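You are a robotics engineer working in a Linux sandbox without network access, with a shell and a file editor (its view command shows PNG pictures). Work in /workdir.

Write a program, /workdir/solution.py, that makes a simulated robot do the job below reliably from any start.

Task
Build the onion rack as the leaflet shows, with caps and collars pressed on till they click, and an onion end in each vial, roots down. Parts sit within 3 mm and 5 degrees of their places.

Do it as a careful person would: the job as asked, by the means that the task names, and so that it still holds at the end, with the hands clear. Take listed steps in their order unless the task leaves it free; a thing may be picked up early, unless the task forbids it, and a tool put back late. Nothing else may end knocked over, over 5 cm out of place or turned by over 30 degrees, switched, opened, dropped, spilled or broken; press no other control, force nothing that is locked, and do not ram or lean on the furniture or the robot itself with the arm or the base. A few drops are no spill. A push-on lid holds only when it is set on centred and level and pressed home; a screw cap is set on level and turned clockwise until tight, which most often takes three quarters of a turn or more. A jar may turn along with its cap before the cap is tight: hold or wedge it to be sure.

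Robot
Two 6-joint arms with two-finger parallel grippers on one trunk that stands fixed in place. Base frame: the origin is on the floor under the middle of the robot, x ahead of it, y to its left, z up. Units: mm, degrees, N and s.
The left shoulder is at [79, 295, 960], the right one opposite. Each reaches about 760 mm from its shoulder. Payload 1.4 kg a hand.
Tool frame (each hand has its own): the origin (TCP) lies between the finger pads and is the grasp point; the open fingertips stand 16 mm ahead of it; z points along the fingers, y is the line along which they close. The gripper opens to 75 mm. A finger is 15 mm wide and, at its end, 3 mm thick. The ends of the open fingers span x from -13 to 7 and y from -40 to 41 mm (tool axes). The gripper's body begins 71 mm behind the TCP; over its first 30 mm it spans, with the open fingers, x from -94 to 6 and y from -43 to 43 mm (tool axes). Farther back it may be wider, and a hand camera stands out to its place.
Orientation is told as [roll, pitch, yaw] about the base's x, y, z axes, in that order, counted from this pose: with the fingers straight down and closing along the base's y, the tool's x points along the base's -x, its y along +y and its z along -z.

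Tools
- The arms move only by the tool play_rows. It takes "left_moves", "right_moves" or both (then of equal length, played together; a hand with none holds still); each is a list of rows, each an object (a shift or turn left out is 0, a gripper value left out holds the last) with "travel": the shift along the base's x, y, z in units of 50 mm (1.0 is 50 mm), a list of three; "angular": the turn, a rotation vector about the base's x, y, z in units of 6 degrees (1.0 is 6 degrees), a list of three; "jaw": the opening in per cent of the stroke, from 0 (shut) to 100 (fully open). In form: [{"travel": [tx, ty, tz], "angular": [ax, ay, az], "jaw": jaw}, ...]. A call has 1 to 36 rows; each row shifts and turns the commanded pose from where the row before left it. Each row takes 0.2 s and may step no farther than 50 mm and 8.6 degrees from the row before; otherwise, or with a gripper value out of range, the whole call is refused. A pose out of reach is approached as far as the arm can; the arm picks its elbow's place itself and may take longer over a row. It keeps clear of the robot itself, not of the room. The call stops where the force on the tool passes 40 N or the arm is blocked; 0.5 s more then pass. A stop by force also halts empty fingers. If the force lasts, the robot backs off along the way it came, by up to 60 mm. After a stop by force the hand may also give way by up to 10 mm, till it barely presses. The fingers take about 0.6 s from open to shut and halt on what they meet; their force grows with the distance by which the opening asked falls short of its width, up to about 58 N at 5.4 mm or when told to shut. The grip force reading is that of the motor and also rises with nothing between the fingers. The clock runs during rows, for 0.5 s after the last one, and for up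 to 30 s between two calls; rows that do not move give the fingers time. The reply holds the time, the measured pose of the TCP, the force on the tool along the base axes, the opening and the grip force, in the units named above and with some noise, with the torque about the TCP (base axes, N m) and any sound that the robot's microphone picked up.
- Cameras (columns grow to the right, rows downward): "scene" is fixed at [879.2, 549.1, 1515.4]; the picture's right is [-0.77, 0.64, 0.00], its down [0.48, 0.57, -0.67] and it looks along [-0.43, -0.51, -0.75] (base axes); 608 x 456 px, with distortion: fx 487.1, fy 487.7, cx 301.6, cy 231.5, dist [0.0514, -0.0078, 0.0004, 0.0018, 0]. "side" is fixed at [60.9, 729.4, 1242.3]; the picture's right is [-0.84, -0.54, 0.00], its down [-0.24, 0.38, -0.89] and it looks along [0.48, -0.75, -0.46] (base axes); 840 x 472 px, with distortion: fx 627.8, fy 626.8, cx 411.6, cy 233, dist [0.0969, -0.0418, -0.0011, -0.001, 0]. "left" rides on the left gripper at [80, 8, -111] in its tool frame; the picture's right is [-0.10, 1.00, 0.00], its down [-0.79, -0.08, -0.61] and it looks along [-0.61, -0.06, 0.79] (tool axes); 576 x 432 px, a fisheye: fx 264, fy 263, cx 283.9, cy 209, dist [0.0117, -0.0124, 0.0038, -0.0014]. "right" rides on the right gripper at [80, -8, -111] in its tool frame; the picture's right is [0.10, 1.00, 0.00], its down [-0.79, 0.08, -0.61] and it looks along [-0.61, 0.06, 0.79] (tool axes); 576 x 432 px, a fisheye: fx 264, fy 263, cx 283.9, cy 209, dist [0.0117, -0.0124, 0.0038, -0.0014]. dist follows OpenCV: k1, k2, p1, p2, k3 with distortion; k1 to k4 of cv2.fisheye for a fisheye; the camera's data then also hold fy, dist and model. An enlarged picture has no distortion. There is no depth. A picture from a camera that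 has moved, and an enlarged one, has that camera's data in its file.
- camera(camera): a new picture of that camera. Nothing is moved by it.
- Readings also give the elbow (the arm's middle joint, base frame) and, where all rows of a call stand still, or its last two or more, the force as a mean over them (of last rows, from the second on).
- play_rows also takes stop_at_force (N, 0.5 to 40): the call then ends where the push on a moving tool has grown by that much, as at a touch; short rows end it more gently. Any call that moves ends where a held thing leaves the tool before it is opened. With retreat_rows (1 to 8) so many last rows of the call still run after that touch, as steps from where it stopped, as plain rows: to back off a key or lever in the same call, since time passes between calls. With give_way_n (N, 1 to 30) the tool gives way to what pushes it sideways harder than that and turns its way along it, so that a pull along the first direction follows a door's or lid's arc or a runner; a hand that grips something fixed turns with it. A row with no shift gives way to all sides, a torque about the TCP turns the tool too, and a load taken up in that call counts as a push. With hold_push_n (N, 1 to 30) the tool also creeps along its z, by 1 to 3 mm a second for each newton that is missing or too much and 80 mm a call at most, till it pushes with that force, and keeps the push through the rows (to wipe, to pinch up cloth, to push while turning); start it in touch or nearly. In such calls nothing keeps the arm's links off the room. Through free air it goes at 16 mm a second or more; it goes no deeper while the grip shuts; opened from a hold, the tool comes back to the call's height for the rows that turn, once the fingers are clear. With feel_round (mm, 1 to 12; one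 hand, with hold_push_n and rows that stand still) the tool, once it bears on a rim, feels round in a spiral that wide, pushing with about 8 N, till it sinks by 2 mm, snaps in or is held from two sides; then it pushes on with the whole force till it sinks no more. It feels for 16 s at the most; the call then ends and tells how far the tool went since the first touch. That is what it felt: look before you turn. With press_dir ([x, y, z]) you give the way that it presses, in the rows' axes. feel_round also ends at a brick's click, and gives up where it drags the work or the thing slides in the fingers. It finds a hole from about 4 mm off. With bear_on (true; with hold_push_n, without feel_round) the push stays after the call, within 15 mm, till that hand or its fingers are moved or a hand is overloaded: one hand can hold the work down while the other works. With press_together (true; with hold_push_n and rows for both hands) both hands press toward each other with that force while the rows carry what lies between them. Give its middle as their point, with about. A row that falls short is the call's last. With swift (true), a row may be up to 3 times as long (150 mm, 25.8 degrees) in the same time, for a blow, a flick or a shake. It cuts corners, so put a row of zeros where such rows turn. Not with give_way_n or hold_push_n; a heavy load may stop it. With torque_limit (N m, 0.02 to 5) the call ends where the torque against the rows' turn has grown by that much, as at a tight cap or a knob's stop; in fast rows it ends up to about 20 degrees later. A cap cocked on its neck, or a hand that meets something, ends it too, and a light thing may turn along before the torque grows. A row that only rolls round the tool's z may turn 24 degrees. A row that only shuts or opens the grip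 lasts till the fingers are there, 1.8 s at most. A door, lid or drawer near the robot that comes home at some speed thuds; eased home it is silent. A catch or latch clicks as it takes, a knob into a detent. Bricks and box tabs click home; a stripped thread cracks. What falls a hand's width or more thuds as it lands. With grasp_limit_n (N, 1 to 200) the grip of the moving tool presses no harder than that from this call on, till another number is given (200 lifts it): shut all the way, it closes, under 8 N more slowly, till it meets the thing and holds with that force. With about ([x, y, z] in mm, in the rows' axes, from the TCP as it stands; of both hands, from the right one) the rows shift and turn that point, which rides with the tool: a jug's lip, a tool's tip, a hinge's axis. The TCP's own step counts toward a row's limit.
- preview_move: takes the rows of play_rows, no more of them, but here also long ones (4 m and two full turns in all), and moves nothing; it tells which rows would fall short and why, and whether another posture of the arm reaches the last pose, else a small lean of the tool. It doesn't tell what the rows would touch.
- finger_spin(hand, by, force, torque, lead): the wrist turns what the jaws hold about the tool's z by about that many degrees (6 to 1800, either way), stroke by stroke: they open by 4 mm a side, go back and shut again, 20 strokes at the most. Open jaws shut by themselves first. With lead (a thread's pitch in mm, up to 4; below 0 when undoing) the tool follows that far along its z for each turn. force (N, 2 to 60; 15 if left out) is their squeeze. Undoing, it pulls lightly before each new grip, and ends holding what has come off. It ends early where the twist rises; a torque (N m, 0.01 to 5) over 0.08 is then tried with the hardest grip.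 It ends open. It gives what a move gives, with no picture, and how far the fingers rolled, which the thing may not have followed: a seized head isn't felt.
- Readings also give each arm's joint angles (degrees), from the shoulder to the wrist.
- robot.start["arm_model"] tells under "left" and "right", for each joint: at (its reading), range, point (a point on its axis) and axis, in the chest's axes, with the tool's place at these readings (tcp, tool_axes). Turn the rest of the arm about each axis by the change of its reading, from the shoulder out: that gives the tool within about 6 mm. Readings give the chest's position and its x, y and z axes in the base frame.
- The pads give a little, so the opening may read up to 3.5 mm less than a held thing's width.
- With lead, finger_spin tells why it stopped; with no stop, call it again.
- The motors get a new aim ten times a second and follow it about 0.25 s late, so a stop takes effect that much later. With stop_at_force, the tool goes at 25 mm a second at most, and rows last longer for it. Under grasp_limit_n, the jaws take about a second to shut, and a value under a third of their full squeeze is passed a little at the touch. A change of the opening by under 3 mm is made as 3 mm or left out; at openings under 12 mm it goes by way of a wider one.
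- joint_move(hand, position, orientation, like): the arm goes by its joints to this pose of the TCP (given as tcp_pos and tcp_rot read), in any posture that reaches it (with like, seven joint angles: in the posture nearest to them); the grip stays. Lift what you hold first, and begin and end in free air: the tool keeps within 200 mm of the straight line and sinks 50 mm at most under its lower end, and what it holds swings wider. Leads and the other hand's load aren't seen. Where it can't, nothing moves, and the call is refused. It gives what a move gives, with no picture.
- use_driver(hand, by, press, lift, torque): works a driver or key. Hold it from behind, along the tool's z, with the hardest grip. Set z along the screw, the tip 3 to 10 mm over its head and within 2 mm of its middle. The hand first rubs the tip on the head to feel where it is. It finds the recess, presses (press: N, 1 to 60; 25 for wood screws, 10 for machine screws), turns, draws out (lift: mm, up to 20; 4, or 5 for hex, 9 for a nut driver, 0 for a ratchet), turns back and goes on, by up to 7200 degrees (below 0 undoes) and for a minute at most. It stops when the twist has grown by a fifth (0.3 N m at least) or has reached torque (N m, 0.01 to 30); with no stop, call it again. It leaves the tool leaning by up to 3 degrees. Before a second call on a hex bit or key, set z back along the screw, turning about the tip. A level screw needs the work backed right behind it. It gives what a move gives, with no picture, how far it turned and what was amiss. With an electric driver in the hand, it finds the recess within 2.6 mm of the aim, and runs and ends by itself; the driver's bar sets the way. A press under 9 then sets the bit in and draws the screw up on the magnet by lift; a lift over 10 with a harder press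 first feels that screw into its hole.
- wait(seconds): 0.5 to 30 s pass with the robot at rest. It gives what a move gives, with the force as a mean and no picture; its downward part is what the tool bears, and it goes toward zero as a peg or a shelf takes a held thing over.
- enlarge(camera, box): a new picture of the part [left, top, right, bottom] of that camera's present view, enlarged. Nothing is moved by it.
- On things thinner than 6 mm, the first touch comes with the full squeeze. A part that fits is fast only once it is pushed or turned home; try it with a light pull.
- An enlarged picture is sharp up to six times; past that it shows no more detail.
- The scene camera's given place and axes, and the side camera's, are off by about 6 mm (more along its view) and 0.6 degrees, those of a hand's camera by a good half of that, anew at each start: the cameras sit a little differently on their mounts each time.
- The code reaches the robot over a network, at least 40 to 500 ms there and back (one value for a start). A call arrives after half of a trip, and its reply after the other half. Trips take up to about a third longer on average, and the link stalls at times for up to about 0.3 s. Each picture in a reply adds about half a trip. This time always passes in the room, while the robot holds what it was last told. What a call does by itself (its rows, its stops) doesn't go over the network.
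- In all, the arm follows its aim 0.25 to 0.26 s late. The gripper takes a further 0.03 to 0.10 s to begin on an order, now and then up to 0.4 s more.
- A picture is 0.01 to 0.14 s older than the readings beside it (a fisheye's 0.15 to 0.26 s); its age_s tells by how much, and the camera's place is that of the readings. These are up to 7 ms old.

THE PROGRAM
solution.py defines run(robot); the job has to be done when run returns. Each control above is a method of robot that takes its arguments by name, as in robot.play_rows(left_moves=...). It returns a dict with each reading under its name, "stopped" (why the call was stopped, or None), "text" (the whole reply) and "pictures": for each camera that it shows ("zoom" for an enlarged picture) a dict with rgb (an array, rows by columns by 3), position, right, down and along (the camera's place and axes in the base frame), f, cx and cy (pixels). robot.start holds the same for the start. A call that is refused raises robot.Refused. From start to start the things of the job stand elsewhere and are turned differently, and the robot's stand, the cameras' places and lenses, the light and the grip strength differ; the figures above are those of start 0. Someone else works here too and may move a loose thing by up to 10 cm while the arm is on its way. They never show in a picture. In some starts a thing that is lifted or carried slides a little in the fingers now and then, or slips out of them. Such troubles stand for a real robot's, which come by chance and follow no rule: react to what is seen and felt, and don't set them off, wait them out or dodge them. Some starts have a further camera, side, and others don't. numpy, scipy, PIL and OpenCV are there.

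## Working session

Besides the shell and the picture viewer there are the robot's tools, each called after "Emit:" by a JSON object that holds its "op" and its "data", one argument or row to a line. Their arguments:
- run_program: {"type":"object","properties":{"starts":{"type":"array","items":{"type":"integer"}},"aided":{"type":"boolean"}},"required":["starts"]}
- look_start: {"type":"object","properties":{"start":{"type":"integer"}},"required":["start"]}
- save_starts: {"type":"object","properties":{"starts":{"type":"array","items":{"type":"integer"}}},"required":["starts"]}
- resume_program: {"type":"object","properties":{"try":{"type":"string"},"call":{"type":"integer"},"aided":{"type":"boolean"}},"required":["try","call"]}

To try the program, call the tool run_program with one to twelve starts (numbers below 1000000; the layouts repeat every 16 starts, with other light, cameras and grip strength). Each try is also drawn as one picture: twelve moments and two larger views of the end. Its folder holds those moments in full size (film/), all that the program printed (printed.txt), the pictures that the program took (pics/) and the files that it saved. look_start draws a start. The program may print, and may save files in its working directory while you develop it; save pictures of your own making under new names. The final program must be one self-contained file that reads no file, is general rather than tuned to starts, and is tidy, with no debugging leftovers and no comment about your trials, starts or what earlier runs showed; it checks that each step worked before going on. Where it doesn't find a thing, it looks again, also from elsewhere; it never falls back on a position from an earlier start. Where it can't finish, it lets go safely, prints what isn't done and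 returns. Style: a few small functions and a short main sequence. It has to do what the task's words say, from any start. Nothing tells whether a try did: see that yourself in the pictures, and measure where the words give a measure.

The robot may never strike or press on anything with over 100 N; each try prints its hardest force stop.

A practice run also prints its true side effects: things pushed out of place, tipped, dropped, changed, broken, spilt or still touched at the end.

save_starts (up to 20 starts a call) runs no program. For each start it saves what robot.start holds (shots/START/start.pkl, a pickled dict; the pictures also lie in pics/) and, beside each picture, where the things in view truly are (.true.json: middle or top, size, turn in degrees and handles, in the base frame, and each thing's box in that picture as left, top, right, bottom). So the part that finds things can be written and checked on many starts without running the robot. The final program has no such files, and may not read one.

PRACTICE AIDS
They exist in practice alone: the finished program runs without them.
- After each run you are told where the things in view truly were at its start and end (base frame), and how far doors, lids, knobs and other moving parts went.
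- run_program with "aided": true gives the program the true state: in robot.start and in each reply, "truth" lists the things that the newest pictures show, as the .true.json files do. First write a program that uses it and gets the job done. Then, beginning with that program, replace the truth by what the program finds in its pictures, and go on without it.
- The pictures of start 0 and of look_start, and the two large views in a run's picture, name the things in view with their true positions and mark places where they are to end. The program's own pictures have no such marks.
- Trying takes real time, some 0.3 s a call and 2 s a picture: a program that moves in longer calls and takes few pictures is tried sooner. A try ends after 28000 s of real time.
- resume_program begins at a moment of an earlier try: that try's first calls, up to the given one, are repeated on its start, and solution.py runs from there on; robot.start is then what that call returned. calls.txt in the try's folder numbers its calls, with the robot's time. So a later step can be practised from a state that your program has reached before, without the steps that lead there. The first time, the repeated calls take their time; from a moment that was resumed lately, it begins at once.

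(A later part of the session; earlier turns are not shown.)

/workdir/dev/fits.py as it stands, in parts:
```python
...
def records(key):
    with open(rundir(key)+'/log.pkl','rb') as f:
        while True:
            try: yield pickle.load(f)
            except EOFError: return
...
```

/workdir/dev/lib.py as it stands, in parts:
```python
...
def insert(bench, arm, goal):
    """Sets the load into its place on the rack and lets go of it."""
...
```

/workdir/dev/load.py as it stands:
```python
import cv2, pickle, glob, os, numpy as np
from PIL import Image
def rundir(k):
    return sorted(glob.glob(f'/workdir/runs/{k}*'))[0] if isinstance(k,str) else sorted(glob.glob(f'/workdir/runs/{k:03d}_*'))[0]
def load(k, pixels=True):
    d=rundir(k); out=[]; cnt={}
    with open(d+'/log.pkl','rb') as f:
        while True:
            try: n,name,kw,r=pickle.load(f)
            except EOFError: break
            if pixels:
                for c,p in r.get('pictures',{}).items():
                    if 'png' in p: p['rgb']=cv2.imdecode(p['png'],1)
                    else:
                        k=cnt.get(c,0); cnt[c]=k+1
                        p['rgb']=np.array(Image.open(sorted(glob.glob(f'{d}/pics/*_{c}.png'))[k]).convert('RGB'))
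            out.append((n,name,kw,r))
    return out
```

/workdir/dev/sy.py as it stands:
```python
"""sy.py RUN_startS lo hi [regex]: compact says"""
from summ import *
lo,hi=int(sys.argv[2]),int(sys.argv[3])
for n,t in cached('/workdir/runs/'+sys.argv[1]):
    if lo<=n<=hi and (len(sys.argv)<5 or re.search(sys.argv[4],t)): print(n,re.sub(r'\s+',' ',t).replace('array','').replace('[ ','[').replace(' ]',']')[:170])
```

Emit:
{"op": "run_program", "data": {
  "starts": [129,130,131,132,133,134,135,137,139,141,142,160],
  "aided": true
}}

```text
start 129: the program ran to its end; ended at 926 s after 465 calls; force stops 0; side effects: none; picture: runs/032_start129/film.png
truly, at the start (base frame, mm): slate base middle [424.0, -93.0, 754.0], turned -92.0 degrees; square post middle [339.0, 47.0, 780.0], turned 41.0 degrees; square post middle [731.0, 236.0, 780.0], turned -31.0 degrees; vial rail middle [573.0, -65.0, 758.0], turned -83.0 degrees; growing vial middle [282.0, 286.0, 784.0], turned 29.0 degrees; green onion end middle [451.0, -315.0, 759.0], turned -70.0 degrees; growing vial middle [375.0, 158.0, 784.0], turned -76.0 degrees; green onion end middle [465.0, -352.0, 759.0], turned -70.0 degrees; growing vial middle [310.0, 207.0, 784.0], turned -112.0 degrees; green onion end middle [478.0, -390.0, 759.0], turned -70.0 degrees; growing vial middle [466.0, 192.0, 784.0], turned -117.0 degrees; green onion end middle [492.0, -427.0, 759.0], turned -70.0 degrees; post cap middle [500.0, 96.0, 749.0], turned 82.0 degrees; post cap middle [592.0, 151.0, 749.0], turned -53.0 degrees; vial collar middle [476.0, -536.0, 749.0], turned 23.0 degrees; vial collar middle [603.0, -314.0, 749.0], turned -73.0 degrees
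truly, at the end (base frame, mm): slate base middle [424.0, -93.0, 754.0], turned -92.0 degrees; square post middle [420.0, -225.0, 794.0], turned -2.0 degrees; square post middle [429.0, 39.0, 794.0], turned -2.0 degrees; vial rail middle [424.0, -93.0, 818.0], turned -92.0 degrees; growing vial middle [421.0, -176.0, 798.0], turned 19.0 degrees; green onion end middle [427.0, -6.0, 827.0], turned -94.0 degrees; growing vial middle [425.0, -65.0, 798.0], turned -104.0 degrees; green onion end middle [427.0, -63.0, 827.0], turned -105.0 degrees; growing vial middle [423.0, -121.0, 798.0], turned -157.0 degrees; green onion end middle [424.0, -119.0, 826.0], turned -122.0 degrees; growing vial middle [427.0, -9.0, 798.0], turned -146.0 degrees; green onion end middle [420.0, -176.0, 827.0], turned -5.0 degrees; post cap middle [429.0, 39.0, 833.0], turned 61.0 degrees; post cap middle [420.0, -225.0, 833.0], turned -105.0 degrees; vial collar middle [421.0, -176.0, 845.0], turned 142.0 degrees; vial collar middle [423.0, -121.0, 845.0], turned -67.0 degrees
Looking again: the collar is not where it was seen.
The rack is built.

start 130: the program ran to its end; ended at 934 s after 391 calls; force stops 0; side effects: none; picture: runs/032_start130/film.png
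truly, at the start (base frame, mm): slate base middle [457.0, -144.0, 754.0], turned 85.0 degrees; square post middle [415.0, 172.0, 780.0], turned -16.0 degrees; square post middle [657.0, 204.0, 780.0], turned 155.0 degrees; vial rail middle [574.0, -146.0, 758.0], turned -96.0 degrees; growing vial middle [377.0, 249.0, 784.0], turned 163.0 degrees; green onion end middle [554.0, -363.0, 759.0], turned -75.0 degrees; growing vial middle [486.0, 166.0, 784.0], turned -72.0 degrees; green onion end middle [564.0, -402.0, 759.0], turned -75.0 degrees; growing vial middle [525.0, 242.0, 784.0], turned -104.0 degrees; green onion end middle [574.0, -440.0, 759.0], turned -75.0 degrees; growing vial middle [399.0, 74.0, 784.0], turned -79.0 degrees; green onion end middle [584.0, -479.0, 759.0], turned -75.0 degrees; post cap middle [660.0, 130.0, 749.0], turned 124.0 degrees; post cap middle [556.0, 65.0, 749.0], turned -47.0 degrees; vial collar middle [335.0, -198.0, 749.0], turned -135.0 degrees; vial collar middle [308.0, -380.0, 749.0], turned 105.0 degrees
truly, at the end (base frame, mm): slate base middle [457.0, -144.0, 754.0], turned 85.0 degrees; square post middle [469.0, -13.0, 794.0], turned -6.0 degrees; square post middle [689.0, 159.0, 753.0], turned -61.0 degrees; vial rail middle [574.0, -146.0, 758.0], turned -96.0 degrees; growing vial middle [377.0, 249.0, 784.0], turned 163.0 degrees; green onion end middle [554.0, -363.0, 759.0], turned -75.0 degrees; growing vial middle [486.0, 166.0, 784.0], turned -72.0 degrees; green onion end middle [564.0, -402.0, 759.0], turned -75.0 degrees; growing vial middle [525.0, 242.0, 784.0], turned -104.0 degrees; green onion end middle [574.0, -440.0, 759.0], turned -75.0 degrees; growing vial middle [399.0, 74.0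, 784.0], turned -79.0 degrees; green onion end middle [584.0, -479.0, 759.0], turned -75.0 degrees; post cap middle [660.0, 130.0, 749.0], turned 124.0 degrees; post cap middle [556.0, 65.0, 749.0], turned -47.0 degrees; vial collar middle [335.0, -198.0, 749.0], turned -135.0 degrees; vial collar middle [308.0, -380.0, 749.0], turned 105.0 degrees
Looking again: the post slipped out of the fingers.
Looking again: no loose post is to be seen.
Looking again: no loose post is to be seen.
Looking again: no loose post is to be seen.
Looking again: no loose post is to be seen.
Looking again: no loose post is to be seen.
Looking again: no loose post is to be seen.
Looking again: no loose post is to be seen.
Looking again: no loose post is to be seen.
Looking again: no loose post is to be seen.
Looking again: no loose post is to be seen.
Not done, because not every post could be put in. Still to be put in: 1 x post, 1 x rail, 2 x cap, 4 x vial, 4 x collar, 4 x onion.

start 131: the program ran to its end; ended at 1115 s after 508 calls; force stops 0; side effects: none; picture: runs/032_start131/film.png
truly, at the start (base frame, mm): slate base middle [483.0, -128.0, 754.0], turned -92.0 degrees; square post middle [401.0, -80.0, 780.0], turned 170.0 degrees; square post middle [650.0, 217.0, 780.0], turned 99.0 degrees; vial rail middle [611.0, -86.0, 758.0], turned 94.0 degrees; growing vial middle [351.0, 276.0, 784.0], turned -133.0 degrees; green onion end middle [588.0, -384.0, 759.0], turned -91.0 degrees; growing vial middle [355.0, 56.0, 784.0], turned -64.0 degrees; green onion end middle [587.0, -424.0, 759.0], turned -91.0 degrees; growing vial middle [390.0, 163.0, 784.0], turned 159.0 degrees; green onion end middle [586.0, -464.0, 759.0], turned -91.0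 degrees; growing vial middle [452.0, 159.0, 784.0], turned 176.0 degrees; green onion end middle [585.0, -504.0, 759.0], turned -91.0 degrees; post cap middle [523.0, 117.0, 749.0], turned 87.0 degrees; post cap middle [707.0, 156.0, 749.0], turned 95.0 degrees; vial collar middle [474.0, -534.0, 749.0], turned -103.0 degrees; vial collar middle [461.0, -407.0, 749.0], turned -41.0 degrees
truly, at the end (base frame, mm): slate base middle [483.0, -128.0, 754.0], turned -92.0 degrees; square post middle [479.0, -259.0, 794.0], turned 179.0 degrees; square post middle [488.0, 5.0, 794.0], turned 88.0 degrees; vial rail middle [483.0, -127.0, 818.0], turned 88.0 degrees; growing vial middle [480.0, -212.0, 798.0], turned 173.0 degrees; green onion end middle [485.0, -157.0, 827.0], turned -153.0 degrees; growing vial middle [483.0, -156.0, 798.0], turned -100.0 degrees; green onion end middle [486.0, -102.0, 826.0], turned -154.0 degrees; growing vial middle [485.0, -100.0, 798.0], turned 136.0 degrees; green onion end middle [486.0, -43.0, 826.0], turned -151.0 degrees; growing vial middle [487.0, -43.0, 798.0], turned 154.0 degrees; green onion end middle [482.0, -212.0, 826.0], turned -132.0 degrees; post cap middle [488.0, 5.0, 833.0], turned 98.0 degrees; post cap middle [479.0, -259.0, 833.0], turned 54.0 degrees; vial collar middle [485.0, -100.0, 845.0], turned -45.0 degrees; vial collar middle [480.0, -212.0, 845.0], turned -14.0 degrees
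The rack is built.

start 132: the program ran to its end; ended at 852 s after 446 calls; force stops 0; side effects: none; picture: runs/032_start132/film.png
truly, at the start (base frame, mm): slate base middle [420.0, -120.0, 754.0], turned -88.0 degrees; square post middle [480.0, 180.0, 780.0], turned -178.0 degrees; square post middle [465.0, 245.0, 780.0], turned 133.0 degrees; vial rail middle [567.0, -196.0, 758.0], turned -80.0 degrees; growing vial middle [281.0, 253.0, 784.0], turned -83.0 degrees; green onion end middle [498.0, -406.0, 759.0], turned -82.0 degrees; growing vial middle [327.0, 195.0, 784.0], turned -31.0 degrees; green onion end middle [503.0, -446.0, 759.0], turned -82.0 degrees; growing vial middle [400.0, 199.0, 784.0], turned -60.0 degrees; green onion end middle [508.0, -486.0, 759.0], turned -82.0 degrees; growing vial middle [531.0, 29.0, 784.0], turned -163.0 degrees; green onion end middle [514.0, -525.0, 759.0], turned -82.0 degrees; post cap middle [501.0, 113.0, 749.0], turned 58.0 degrees; post cap middle [569.0, 177.0, 749.0], turned -16.0 degrees; vial collar middle [305.0, -256.0, 749.0], turned 63.0 degrees; vial collar middle [292.0, -347.0, 749.0], turned 12.0 degrees
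truly, at the end (base frame, mm): slate base middle [420.0, -120.0, 754.0], turned -88.0 degrees; square post middle [415.0, 12.0, 794.0], turned 92.0 degrees; square post middle [424.0, -252.0, 794.0], turned 92.0 degrees; vial rail middle [420.0, -121.0, 818.0], turned -88.0 degrees; growing vial middle [423.0, -204.0, 798.0], turned -114.0 degrees; green onion end middle [418.0, -36.0, 826.0], turned -91.0 degrees; growing vial middle [421.0, -149.0, 798.0], turned -63.0 degrees; green onion end middle [419.0, -92.0, 826.0], turned -119.0 degrees; growing vial middle [417.0, -36.0, 798.0], turned -92.0 degrees; green onion end middle [419.0, -149.0, 826.0], turned -112.0 degrees; growing vial middle [419.0, -92.0, 798.0], turned 173.0 degrees; green onion end middle [423.0, -203.0, 826.0], turned -118.0 degrees; post cap middle [424.0, -252.0, 833.0], turned 42.0 degrees; post cap middle [415.0, 12.0, 833.0], turned -44.0 degrees; vial collar middle [417.0, -36.0, 845.0], turned 83.0 degrees; vial collar middle [421.0, -149.0, 845.0], turned 62.0 degrees
The rack is built.

start 133: the program ran to its end; ended at 943 s after 484 calls; force stops 0; side effects: none; picture: runs/032_start133/film.png
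truly, at the start (base frame, mm): slate base middle [553.0, -55.0, 754.0], turned -96.0 degrees; square post middle [365.0, 12.0, 780.0], turned -158.0 degrees; square post middle [401.0, 169.0, 780.0], turned -149.0 degrees; vial rail middle [669.0, -17.0, 758.0], turned -86.0 degrees; growing vial middle [433.0, 358.0, 784.0], turned -54.0 degrees; green onion end middle [588.0, -259.0, 759.0], turned -90.0 degrees; growing vial middle [457.0, 268.0, 784.0], turned -100.0 degrees; green onion end middle [588.0, -299.0, 759.0], turned -90.0 degrees; growing vial middle [530.0, 283.0, 784.0], turned -86.0 degrees; green onion end middle [588.0, -339.0, 759.0], turned -90.0 degrees; growing vial middle [624.0, 252.0, 784.0], turned 49.0 degrees; green onion end middle [588.0, -379.0, 759.0], turned -90.0 degrees; post cap middle [550.0, 173.0, 749.0], turned -147.0 degrees; post cap middle [616.0, 178.0, 749.0], turned -44.0 degrees; vial collar middle [443.0, -176.0, 749.0], turned -137.0 degrees; vial collar middle [629.0, -486.0, 749.0], turned -112.0 degrees
truly, at the end (base frame, mm): slate base middle [553.0, -55.0, 754.0], turned -96.0 degrees; square post middle [539.0, -186.0, 794.0], turned 174.0 degrees; square post middle [568.0, 76.0, 794.0], turned -96.0 degrees; vial rail middle [553.0, -56.0, 818.0], turned -96.0 degrees; growing vial middle [545.0, -139.0, 798.0], turned -70.0 degrees; green onion end middle [546.0, -139.0, 827.0], turned -82.0 degrees; growing vial middle [551.0, -83.0, 798.0], turned -129.0 degrees; green onion end middle [564.0, 28.0, 827.0], turned -72.0 degrees; growing vial middle [562.0, 29.0, 798.0], turned -123.0 degrees; green onion end middle [556.0, -27.0, 827.0], turned -78.0 degrees; growing vial middle [557.0, -27.0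, 798.0], turned 20.0 degrees; green onion end middle [549.0, -84.0, 827.0], turned -83.0 degrees; post cap middle [568.0, 76.0, 833.0], turned -162.0 degrees; post cap middle [539.0, -186.0, 833.0], turned -78.0 degrees; vial collar middle [557.0, -27.0, 845.0], turned -110.0 degrees; vial collar middle [562.0, 29.0, 845.0], turned -9.0 degrees
The rack is built.

start 134: the program ran to its end; ended at 1047 s after 540 calls; force stops 0; side effects: none; picture: runs/032_start134/film.png
truly, at the start (base frame, mm): slate base middle [451.0, -42.0, 754.0], turned -83.0 degrees; square post middle [529.0, 159.0, 780.0], turned 46.0 degrees; square post middle [345.0, 71.0, 780.0], turned -121.0 degrees; vial rail middle [577.0, -88.0, 758.0], turned -96.0 degrees; growing vial middle [278.0, 288.0, 784.0], turned -142.0 degrees; green onion end middle [497.0, -314.0, 759.0], turned -84.0 degrees; growing vial middle [325.0, 212.0, 784.0], turned -78.0 degrees; green onion end middle [502.0, -354.0, 759.0], turned -84.0 degrees; growing vial middle [456.0, 304.0, 784.0], turned -88.0 degrees; green onion end middle [506.0, -394.0, 759.0], turned -84.0 degrees; growing vial middle [303.0, 133.0, 784.0], turned -45.0 degrees; green onion end middle [511.0, -433.0, 759.0], turned -84.0 degrees; post cap middle [453.0, 228.0, 749.0], turned -61.0 degrees; post cap middle [544.0, 226.0, 749.0], turned -143.0 degrees; vial collar middle [402.0, -246.0, 749.0], turned 5.0 degrees; vial collar middle [348.0, -58.0, 749.0], turned 44.0 degrees
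truly, at the end (base frame, mm): slate base middle [451.0, -42.0, 754.0], turned -83.0 degrees; square post middle [435.0, 88.0, 794.0], turned 97.0 degrees; square post middle [468.0, -174.0, 794.0], turned -173.0 degrees; vial rail middle [451.0, -43.0, 818.0], turned -83.0 degrees; growing vial middle [462.0, -125.0, 798.0], turned -176.0 degrees; green onion end middle [457.0, -68.0, 827.0], turned -110.0 degrees; growing vial middle [448.0, -14.0, 798.0], turned -89.0 degrees; green onion end middle [462.0, -125.0, 827.0], turned -90.0 degrees; growing vial middle [441.0, 41.0, 798.0], turned -119.0 degrees; green onion end middle [442.0, 43.0, 827.0], turned -78.0 degrees; growing vial middle [455.0, -70.0, 798.0], turned -66.0 degrees; green onion end middle [450.0, -13.0, 827.0], turned -125.0 degrees; post cap middle [468.0, -174.0, 833.0], turned -93.0 degrees; post cap middle [435.0, 88.0, 833.0], turned -155.0 degrees; vial collar middle [455.0, -70.0, 845.0], turned 60.0 degrees; vial collar middle [441.0, 41.0, 845.0], turned 72.0 degrees
Looking again: the rail slipped out of the fingers.
Looking again: the right arm was stopped on its way.
Looking again: the onion is not where it was seen.
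The rack is built.

start 135: the program ran to its end; ended at 818 s after 456 calls; force stops 0; side effects: none; picture: runs/032_start135/film.png
truly, at the start (base frame, mm): slate base middle [459.0, 18.0, 754.0], turned -100.0 degrees; square post middle [303.0, 427.0, 780.0], turned 153.0 degrees; square post middle [408.0, 215.0, 780.0], turned -46.0 degrees; vial rail middle [589.0, 2.0, 758.0], turned -83.0 degrees; growing vial middle [350.0, 266.0, 784.0], turned -59.0 degrees; green onion end middle [538.0, -208.0, 759.0], turned -90.0 degrees; growing vial middle [427.0, 294.0, 784.0], turned -64.0 degrees; green onion end middle [538.0, -248.0, 759.0], turned -90.0 degrees; growing vial middle [489.0, 414.0, 784.0], turned -113.0 degrees; green onion end middle [538.0, -288.0, 759.0], turned -90.0 degrees; growing vial middle [636.0, 208.0, 784.0], turned 46.0 degrees; green onion end middle [538.0, -328.0, 759.0], turned -90.0 degrees; post cap middle [554.0, 214.0, 749.0], turned 92.0 degrees; post cap middle [705.0, 283.0, 749.0], turned 160.0 degrees; vial collar middle [387.0, -403.0, 749.0], turned -17.0 degrees; vial collar middle [366.0, -263.0, 749.0], turned -101.0 degrees
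truly, at the end (base frame, mm): slate base middle [458.0, 18.0, 754.0], turned -100.0 degrees; square post middle [436.0, -112.0, 794.0], turned 170.0 degrees; square post middle [481.0, 148.0, 794.0], turned -10.0 degrees; vial rail middle [458.0, 18.0, 818.0], turned -100.0 degrees; growing vial middle [463.0, 46.0, 798.0], turned -95.0 degrees; green onion end middle [446.0, -64.0, 827.0], turned -124.0 degrees; growing vial middle [473.0, 101.0, 798.0], turned -107.0 degrees; green onion end middle [456.0, -10.0, 826.0], turned -93.0 degrees; growing vial middle [454.0, -10.0, 798.0], turned -180.0 degrees; green onion end middle [474.0, 100.0, 826.0], turned -95.0 degrees; growing vial middle [444.0, -65.0, 798.0], turned 4.0 degrees; green onion end middle [463.0, 48.0, 827.0], turned -120.0 degrees; post cap middle [481.0, 148.0, 833.0], turned 72.0 degrees; post cap middle [436.0, -112.0, 833.0], turned 111.0 degrees; vial collar middle [444.0, -65.0, 845.0], turned 23.0 degrees; vial collar middle [454.0, -10.0, 845.0], turned -65.0 degrees
The rack is built.

start 137: the program ran to its end; ended at 951 s after 441 calls; force stops 0; side effects: none; picture: runs/032_start137/film.png
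truly, at the start (base frame, mm): slate base middle [410.0, 12.0, 754.0], turned -89.0 degrees; square post middle [782.0, 214.0, 780.0], turned 64.0 degrees; square post middle [545.0, 229.0, 780.0], turned -36.0 degrees; vial rail middle [565.0, 34.0, 758.0], turned -87.0 degrees; growing vial middle [287.0, 384.0, 784.0], turned -91.0 degrees; green onion end middle [459.0, -205.0, 759.0], turned -72.0 degrees; growing vial middle [301.0, 250.0, 784.0], turned 63.0 degrees; green onion end middle [472.0, -243.0, 759.0], turned -72.0 degrees; growing vial middle [436.0, 373.0, 784.0], turned -23.0 degrees; green onion end middle [485.0, -281.0, 759.0], turned -72.0 degrees; growing vial middle [415.0, 297.0, 784.0], turned -151.0 degrees; green onion end middle [497.0, -319.0, 759.0], turned -72.0 degrees; post cap middle [496.0, 178.0, 749.0], turned -68.0 degrees; post cap middle [638.0, 257.0, 749.0], turned -152.0 degrees; vial collar middle [528.0, -407.0, 749.0], turned 177.0 degrees; vial collar middle [312.0, 81.0, 749.0], turned -81.0 degrees
truly, at the end (base frame, mm): slate base middle [410.0, 12.0, 754.0], turned -89.0 degrees; square post middle [413.0, -120.0, 794.0], turned 1.0 degrees; square post middle [408.0, 144.0, 794.0], turned 1.0 degrees; vial rail middle [410.0, 11.0, 818.0], turned -89.0 degrees; growing vial middle [412.0, -72.0, 798.0], turned -143.0 degrees; green onion end middle [411.0, 98.0, 827.0], turned -55.0 degrees; growing vial middle [411.0, -16.0, 798.0], turned 41.0 degrees; green onion end middle [411.0, 42.0, 827.0], turned -87.0 degrees; growing vial middle [410.0, 40.0, 798.0], turned -72.0 degrees; green onion end middle [409.0, -15.0, 827.0], turned -108.0 degrees; growing vial middle [408.0, 96.0, 798.0], turned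 164.0 degrees; green onion end middle [412.0, -73.0, 827.0], turned -12.0 degrees; post cap middle [408.0, 144.0, 833.0], turned -77.0 degrees; post cap middle [413.0, -120.0, 833.0], turned 159.0 degrees; vial collar middle [412.0, -72.0, 845.0], turned -140.0 degrees; vial collar middle [411.0, -16.0, 845.0], turned -118.0 degrees
The rack is built.

start 139: the program ran to its end; ended at 855 s after 463 calls; force stops 0; side effects: none; picture: runs/032_start139/film.png
truly, at the start (base frame, mm): slate base middle [396.0, 55.0, 754.0], turned 108.0 degrees; square post middle [552.0, 11.0, 780.0], turned 16.0 degrees; square post middle [610.0, 357.0, 780.0], turned 147.0 degrees; vial rail middle [617.0, -30.0, 758.0], turned -90.0 degrees; growing vial middle [328.0, 341.0, 784.0], turned 146.0 degrees; green onion end middle [477.0, -223.0, 759.0], turned -100.0 degrees; growing vial middle [406.0, 276.0, 784.0], turned -113.0 degrees; green onion end middle [470.0, -263.0, 759.0], turned -100.0 degrees; growing vial middle [484.0, 363.0, 784.0], turned -64.0 degrees; green onion end middle [464.0, -302.0, 759.0], turned -100.0 degrees; growing vial middle [531.0, 220.0, 784.0], turned -88.0 degrees; green onion end middle [457.0, -341.0, 759.0], turned -100.0 degrees; post cap middle [604.0, 251.0, 749.0], turned -119.0 degrees; post cap middle [537.0, 164.0, 749.0], turned 100.0 degrees; vial collar middle [340.0, -289.0, 749.0], turned -154.0 degrees; vial collar middle [431.0, -456.0, 749.0], turned 166.0 degrees
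truly, at the end (base frame, mm): slate base middle [396.0, 55.0, 754.0], turned 108.0 degrees; square post middle [437.0, -71.0, 794.0], turned 18.0 degrees; square post middle [356.0, 180.0, 794.0], turned -162.0 degrees; vial rail middle [396.0, 54.0, 818.0], turned -72.0 degrees; growing vial middle [388.0, 81.0, 798.0], turned 104.0 degrees; green onion end middle [423.0, -23.0, 827.0], turned -123.0 degrees; growing vial middle [371.0, 135.0, 798.0], turned -148.0 degrees; green onion end middle [390.0, 83.0, 827.0], turned -68.0 degrees; growing vial middle [405.0, 28.0, 798.0], turned -117.0 degrees; green onion end middle [370.0, 134.0, 827.0], turned -48.0 degrees; growing vial middle [422.0, -25.0, 798.0], turned -124.0 degrees; green onion end middle [405.0, 31.0, 827.0], turned -97.0 degrees; post cap middle [437.0, -71.0, 833.0], turned -177.0 degrees; post cap middle [356.0, 180.0, 833.0], turned 129.0 degrees; vial collar middle [371.0, 134.0, 845.0], turned -37.0 degrees; vial collar middle [388.0, 81.0, 845.0], turned -136.0 degrees
Looking again: the cap is not where it was seen.
The rack is built.

start 141: the program ran to its end; ended at 926 s after 457 calls; force stops 0; side effects: none; picture: runs/032_start141/film.png
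truly, at the start (base frame, mm): slate base middle [513.0, -101.0, 754.0], turned 78.0 degrees; square post middle [570.0, 195.0, 780.0], turned -35.0 degrees; square post middle [674.0, 234.0, 780.0], turned 151.0 degrees; vial rail middle [671.0, -71.0, 758.0], turned -90.0 degrees; growing vial middle [395.0, 319.0, 784.0], turned -87.0 degrees; green onion end middle [552.0, -335.0, 759.0], turned -96.0 degrees; growing vial middle [497.0, 116.0, 784.0], turned -60.0 degrees; green onion end middle [548.0, -375.0, 759.0], turned -96.0 degrees; growing vial middle [481.0, 268.0, 784.0], turned -176.0 degrees; green onion end middle [544.0, -414.0, 759.0], turned -96.0 degrees; growing vial middle [500.0, 208.0, 784.0], turned 67.0 degrees; green onion end middle [539.0, -454.0, 759.0], turned -96.0 degrees; post cap middle [650.0, 168.0, 749.0], turned -51.0 degrees; post cap middle [634.0, 115.0, 749.0], turned 92.0 degrees; vial collar middle [426.0, -461.0, 749.0], turned -14.0 degrees; vial collar middle [392.0, -235.0, 749.0], turned 102.0 degrees
truly, at the end (base frame, mm): slate base middle [513.0, -101.0, 754.0], turned 78.0 degrees; square post middle [542.0, 29.0, 794.0], turned -12.0 degrees; square post middle [486.0, -229.0, 794.0], turned 168.0 degrees; vial rail middle [514.0, -100.0, 818.0], turned -102.0 degrees; growing vial middle [496.0, -183.0, 798.0], turned -91.0 degrees; green onion end middle [518.0, -74.0, 826.0], turned -136.0 degrees; growing vial middle [532.0, -18.0, 798.0], turned -76.0 degrees; green onion end middle [532.0, -18.0, 827.0], turned -97.0 degrees; growing vial middle [508.0, -128.0, 798.0], turned 142.0 degrees; green onion end middle [496.0, -183.0, 827.0], turned -158.0 degrees; growing vial middle [520.0, -73.0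, 798.0], turned 48.0 degrees; green onion end middle [507.0, -128.0, 826.0], turned -149.0 degrees; post cap middle [486.0, -229.0, 833.0], turned -60.0 degrees; post cap middle [542.0, 29.0, 833.0], turned 79.0 degrees; vial collar middle [496.0, -183.0, 845.0], turned 22.0 degrees; vial collar middle [520.0, -73.0, 845.0], turned 142.0 degrees
The rack is built.

start 142: the program ran to its end; ended at 951 s after 451 calls; force stops 0; side effects: none; picture: runs/032_start142/film.png
truly, at the start (base frame, mm): slate base middle [462.0, -95.0, 754.0], turned 95.0 degrees; square post middle [527.0, 219.0, 780.0], turned -2.0 degrees; square post middle [368.0, 40.0, 780.0], turned 171.0 degrees; vial rail middle [638.0, -103.0, 758.0], turned -89.0 degrees; growing vial middle [356.0, 309.0, 784.0], turned 100.0 degrees; green onion end middle [524.0, -336.0, 759.0], turned -124.0 degrees; growing vial middle [335.0, 125.0, 784.0], turned -64.0 degrees; green onion end middle [502.0, -370.0, 759.0], turned -124.0 degrees; growing vial middle [385.0, 247.0, 784.0], turned -82.0 degrees; green onion end middle [479.0, -403.0, 759.0], turned -124.0 degrees; growing vial middle [497.0, 124.0, 784.0], turned -168.0 degrees; green onion end middle [457.0, -436.0, 759.0], turned -124.0 degrees; post cap middle [544.0, 115.0, 749.0], turned 90.0 degrees; post cap middle [635.0, 148.0, 749.0], turned 133.0 degrees; vial collar middle [349.0, -241.0, 749.0], turned 19.0 degrees; vial collar middle [325.0, -486.0, 749.0], turned 158.0 degrees
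truly, at the end (base frame, mm): slate base middle [462.0, -95.0, 754.0], turned 95.0 degrees; square post middle [450.0, 36.0, 794.0], turned 5.0 degrees; square post middle [475.0, -226.0, 794.0], turned 95.0 degrees; vial rail middle [462.0, -95.0, 818.0], turned -85.0 degrees; growing vial middle [470.0, -179.0, 798.0], turned 30.0 degrees; green onion end middle [471.0, -180.0, 826.0], turned -42.0 degrees; growing vial middle [465.0, -122.0, 798.0], turned -100.0 degrees; green onion end middle [467.0, -123.0, 827.0], turned -142.0 degrees; growing vial middle [460.0, -67.0, 798.0], turned -119.0 degrees; green onion end middle [462.0, -66.0, 827.0], turned -119.0 degrees; growing vial middle [455.0, -11.0, 798.0], turned 166.0 degrees; green onion end middle [456.0, -13.0, 826.0], turned -105.0 degrees; post cap middle [475.0, -226.0, 833.0], turned 37.0 degrees; post cap middle [450.0, 36.0, 833.0], turned 119.0 degrees; vial collar middle [465.0, -122.0, 845.0], turned 43.0 degrees; vial collar middle [470.0, -179.0, 845.0], turned -156.0 degrees
The rack is built.

start 160: the program ran to its end; ended at 799 s after 383 calls; force stops 0; side effects: none; picture: runs/032_start160/film.png
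truly, at the start (base frame, mm): slate base middle [530.0, -42.0, 754.0], turned -85.0 degrees; square post middle [412.0, 254.0, 780.0], turned -178.0 degrees; square post middle [413.0, -72.0, 780.0], turned -63.0 degrees; vial rail middle [686.0, 41.0, 758.0], turned -96.0 degrees; growing vial middle [402.0, 308.0, 784.0], turned -152.0 degrees; green onion end middle [566.0, -310.0, 759.0], turned -66.0 degrees; growing vial middle [415.0, 102.0, 784.0], turned -112.0 degrees; green onion end middle [583.0, -347.0, 759.0], turned -66.0 degrees; growing vial middle [594.0, 347.0, 784.0], turned -93.0 degrees; green onion end middle [600.0, -383.0, 759.0], turned -66.0 degrees; growing vial middle [523.0, 196.0, 784.0], turned 36.0 degrees; green onion end middle [616.0, -420.0, 759.0], turned -66.0 degrees; post cap middle [508.0, 300.0, 749.0], turned -124.0 degrees; post cap middle [772.0, 239.0, 749.0], turned -21.0 degrees; vial collar middle [419.0, -3.0, 749.0], turned -123.0 degrees; vial collar middle [429.0, -215.0, 749.0], turned -176.0 degrees
truly, at the end (base frame, mm): slate base middle [530.0, -42.0, 754.0], turned -85.0 degrees; square post middle [412.0, 254.0, 780.0], turned -178.0 degrees; square post middle [542.0, -174.0, 794.0], turned -85.0 degrees; vial rail middle [686.0, 41.0, 758.0], turned -96.0 degrees; growing vial middle [402.0, 308.0, 784.0], turned -152.0 degrees; green onion end middle [566.0, -310.0, 759.0], turned -66.0 degrees; growing vial middle [415.0, 102.0, 784.0], turned -112.0 degrees; green onion end middle [583.0, -347.0, 759.0], turned -66.0 degrees; growing vial middle [594.0, 347.0, 784.0], turned -93.0 degrees; green onion end middle [600.0, -383.0, 759.0], turned -66.0 degrees; growing vial middle [523.0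, 196.0, 784.0], turned 36.0 degrees; green onion end middle [616.0, -420.0, 759.0], turned -66.0 degrees; post cap middle [508.0, 300.0, 749.0], turned -124.0 degrees; post cap middle [772.0, 239.0, 749.0], turned -21.0 degrees; vial collar middle [419.0, -3.0, 749.0], turned -123.0 degrees; vial collar middle [429.0, -215.0, 749.0], turned -176.0 degrees
Looking again: no loose post is to be seen.
Looking again: no loose post is to be seen.
Looking again: no loose post is to be seen.
Looking again: no loose post is to be seen.
Looking again: no loose post is to be seen.
Looking again: no loose post is to be seen.
Looking again: no loose post is to be seen.
Looking again: no loose post is to be seen.
Looking again: no loose post is to be seen.
Looking again: no loose post is to be seen.
Looking again: no loose post is to be seen.
Not done, because not every post could be put in. Still to be put in: 1 x post, 1 x rail, 2 x cap, 4 x vial, 4 x collar, 4 x onion.
```

```bash
cd /workdir/dev; export OMP_NUM_THREADS=1 OPENBLAS_NUM_THREADS=1; python summ.py 032 | cut -c1-200; python sy.py 032_start130 60 135 | cut -c1-220; python t_stock.py 032_start160 | cut -c1-700; python - <<'EOF'
import sys; sys.path.insert(0,'.')
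from dbg import *
from fits import records
for n,name,kw,r in records('032_start130'):
    if 88<=n<=96 and name=='play_rows':
        t=[(x['centre'],x['yaw'],x['tilt']) for x in r.get('truth',[]) if x['name']=='square post']
        side='left' if 'left_moves' in kw else 'right'
        print(n,side,r[side+'_tcp_pos'],r[side+'_finger_gap'],r[side+'_grip_force'],r['stopped'],r.get('heard'),t)
    if n>96: break
EOF
```

```text
== tart129
248 collar r p18>18 !250:the_collar_is_not_where_it_was_see
280 collar l p21>21 pk.77 g32 s.73/.72() E!6.4 s.72/.74() E P
== tart130
83 post l p57>57 !91:stopped_in_row_7_(left_hand):_the_ !91:the_post_slipped_out_of_the_finger !120:no_loose_post_is_to_be_seen !150:no_loose_post_is_to_be_seen !180:no_loose_post_is_to_be_seen !210:n
== tart131
291 collar l p27>27 pk.73 g32 s.78/.63(-4,-53,-20;0) E!6.1 s.77/.61(-6,-51,-31;0) E P
== tart132
252 collar r p12>12 pk.78 g32 s.71/.66() E!7.1 s.71/.65() E P
412 onion r p-3>87 pk.76 g10 s.61/.57(3,-2,0;2) E!90.8 s.69/.58(2,-2,-0;2) E S ok.93
== tart133
== tart134
103 rail r p21>21 pk.85 g28 !113:stopped_in_row_6_(right_hand):_the !113:the_rail_slipped_out_of_the_finger
386 onion r p-9>81 !387:short !387:the_right_arm_was_stopped_on_its_w
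483 onion r p-3>87 !487:the_onion_is_not_where_it_was_seen
== tart135
310 collar r p36>36 pk.72 g32 s.73/.65(-20,-115,-29;0) E!8.6 s.71/.68(-22,-112,-25;0) E!8.5 s.74/.64(-20,-118,-28;0) E!8.0 s.71/.70(-23,-110,-23;0) E!8.5 s.74/.69(-24,-113,-22;0) E P
== tart137
83 post l p63>63 pk.85 g10 s.86/.97(1,0,-1;9) E!13.6 s.86/.97(2,-0,-1;7) E S ok.84
154 cap l p24>24 pk.86 g22 s.91/.65(0,1,-0;2) E!9.0 s.94/.69(0,1,1;3) E P
== tart139
62 post r p30>30 pk.84 g25 s.75/.95(-1,-0,-0;8) E!13.5 s.76/.95(-0,-1,-0;8) E S ok.83
133 cap l p21>21 !136:the_cap_is_not_where_it_was_seen
== tart141
== tart142
312 collar r p9>9 pk.75 g32 s.70/.75(0,-2,-1;8) E!6.4 s.71/.78(1,-1,-1;10) E P
== tart160
62 post r p15>15 pk.85 g25 s.79/.96(-1,-1,-0;8) E S ok.81 !82:no_loose_post_is_to_be_seen !112:no_loose_post_is_to_be_seen !142:no_loose_post_is_to_be_seen !172:no_loose_post_is_to_be_seen !202:no_loo
62 CAL right zero [-0.1 0. -0. -1.5 0.4 0.] offset [-5. -1.1 0.7 -0.1 -1.2 -0.1] foot [1.5 0.5 0.1 -0. -0. 0.1] shares [0.94, 0.95, 0.92, 0.94, 0.94, 0.85, 0.94, 0.95, 0.84,
62 STOCK 10s base [458.6 -143.5 754.] [] rack 1 rail[576, -145] post[416, 173] post[659, 205] cap[557, 66] cap[662, 131] collar[336, -197] collar[433, -371] collar[309, -380
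62 PLAN post left final [416 173 779] -> [470 -12 754] cost 0.4 pitch 18>18 hold [-2.2 0. 55.7] t=59 cpu 0
71  picked: moved [-0.9 -0.4 0.7] share 0.85 gap 25.1 load [-0.4 0. -0.2] true (([1.3, -1. , -0.5]), 1)
73  sight load 0.84 [-1.8 -0.1 -0.7 -0.4 -0.9 -0.1] rack 0.98 [-0.7 0.9 -0.5] tilt 9 true (([-0. , 0. , -0.5]), 8)
75  sight load 0.83 [0. -0.1 0.1 0.1 0.2 0.2] rack 0.98 [0.6 0.3 0.3] tilt 7 true (([-0.2, -0.2, -0.6]), 7)
78  enter True h 0.4 [-0.1 -0.5 0.3 -0.2 0.3 -0.] F [1.6, -0.1, 4.0] gap 25.1 clicks 0 true (([0.5, 0.5, -0.]), 1)
79  sink True h 0.4 [-0.1 -0.5 0.3 -0.2 0.3 -0.] F [0.8, -0.3, 2.4] gap 25.1 clicks 0 true (([0.5, 0.5, -0.]), 1)
83  CHECK post 0.81 [-0.9 -0.1 1.5 0.3 0.2 -0.] true (([0.5, -0.5, 0.]), 0) calls 1 ok
83 PLAN post left final [659 205 779] -> [447 -274 754] cost 9.9 pitch 57>57 hold [-4.3 -5.1 75.4] t=169 cpu 0
91 STOP stopped in row 7 (left hand): the held thing left the tool; 
91 TROUBLE the post slipped out of the fingers
120 STOCK 7s base [458.2 -142.5 754.] [0.87, 0.85, 0.84, 0.84] rack 2 rail[576, -145] cap[557, 66] cap[661, 132] collar[336, -197] collar[433, -370] collar[422, -520] collar[
120 TROUBLE no loose post is to be seen
032_start160 base 98 94 90 95 99 88 96 99 92 97 92 81 73 89 92 80 88 91 83 93 6s
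   post +69x71:1/-1;   rail +65x74:1 -14x18:X -14x14:X -14x22:X;   cap -29x47:X -25x48:X;   vial +70x46:1 +63x40:1 -43x35:X -38x30:X -34x32:X -34x32:28 -33x32:X;   collar +86x79:1 +84x87:1 +84x80:X +80x64:X -26x36:X -25x35:X -25x33:X;   onion +53x64:3 +51x56:5 +51x63:3 +50x59:2 -47x27:X -46x27:X -45x29:X; 7s
88 left [655.9, 204.5, 816.5] 42.0 0.0 None None [([469.0, -13.0, 794.0], -6.0, 0), ([657.0, 204.0, 780.0], 155.0, 0)]
89 left [659.8, 201.5, 814.8] 42.0 0.1 None None [([469.0, -13.0, 794.0], -6.0, 0), ([657.0, 204.0, 780.0], 155.0, 0)]
90 left [659.3, 201.5, 813.5] 10.6 60.4 None None [([469.0, -13.0, 794.0], -6.0, 0), ([658.0, 202.0, 780.0], 156.0, 1)]
91 left [657.8, 201.8, 836.7] 0.0 45.9 stopped in row 7 (left hand): the held thing left the tool; the commanded pose is now the measured one None [([469.0, -13.0, 794.0], -6.0, 0), ([689.0, 159.0, 753.0], -61.0, 90)]
92 left [419.7, 72.4, 966.6] 0.0 46.2 None None [([469.0, -13.0, 794.0], -6.0, 0), ([689.0, 159.0, 753.0], -61.0, 90)]
94 left [472.1, 305.4, 975.4] 75.0 0.1 None None [([469.0, -13.0, 794.0], -6.0, 0), ([689.0, 159.0, 753.0], -61.0, 90)]
96 left [352.1, 347.1, 950.7] 75.0 0.0 None None [([469.0, -13.0, 794.0], -6.0, 0), ([689.0, 159.0, 753.0], -61.0, 90)]
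```

```bash
cd /workdir; ls; wc -l src/*
```

```text
__pycache__
build.sh
cases
dev
lib_truth.py
mont.py
old
pics
runs
shots
solution.py
src
start0
   96 src/1_geometry.py
  153 src/2_parts.py
  183 src/3_vision.py
  246 src/4_arm.py
  167 src/5_plan.py
  211 src/6_find.py
  186 src/7_survey.py
  239 src/8_handle.py
   89 src/9_job.py
 1570 total
```

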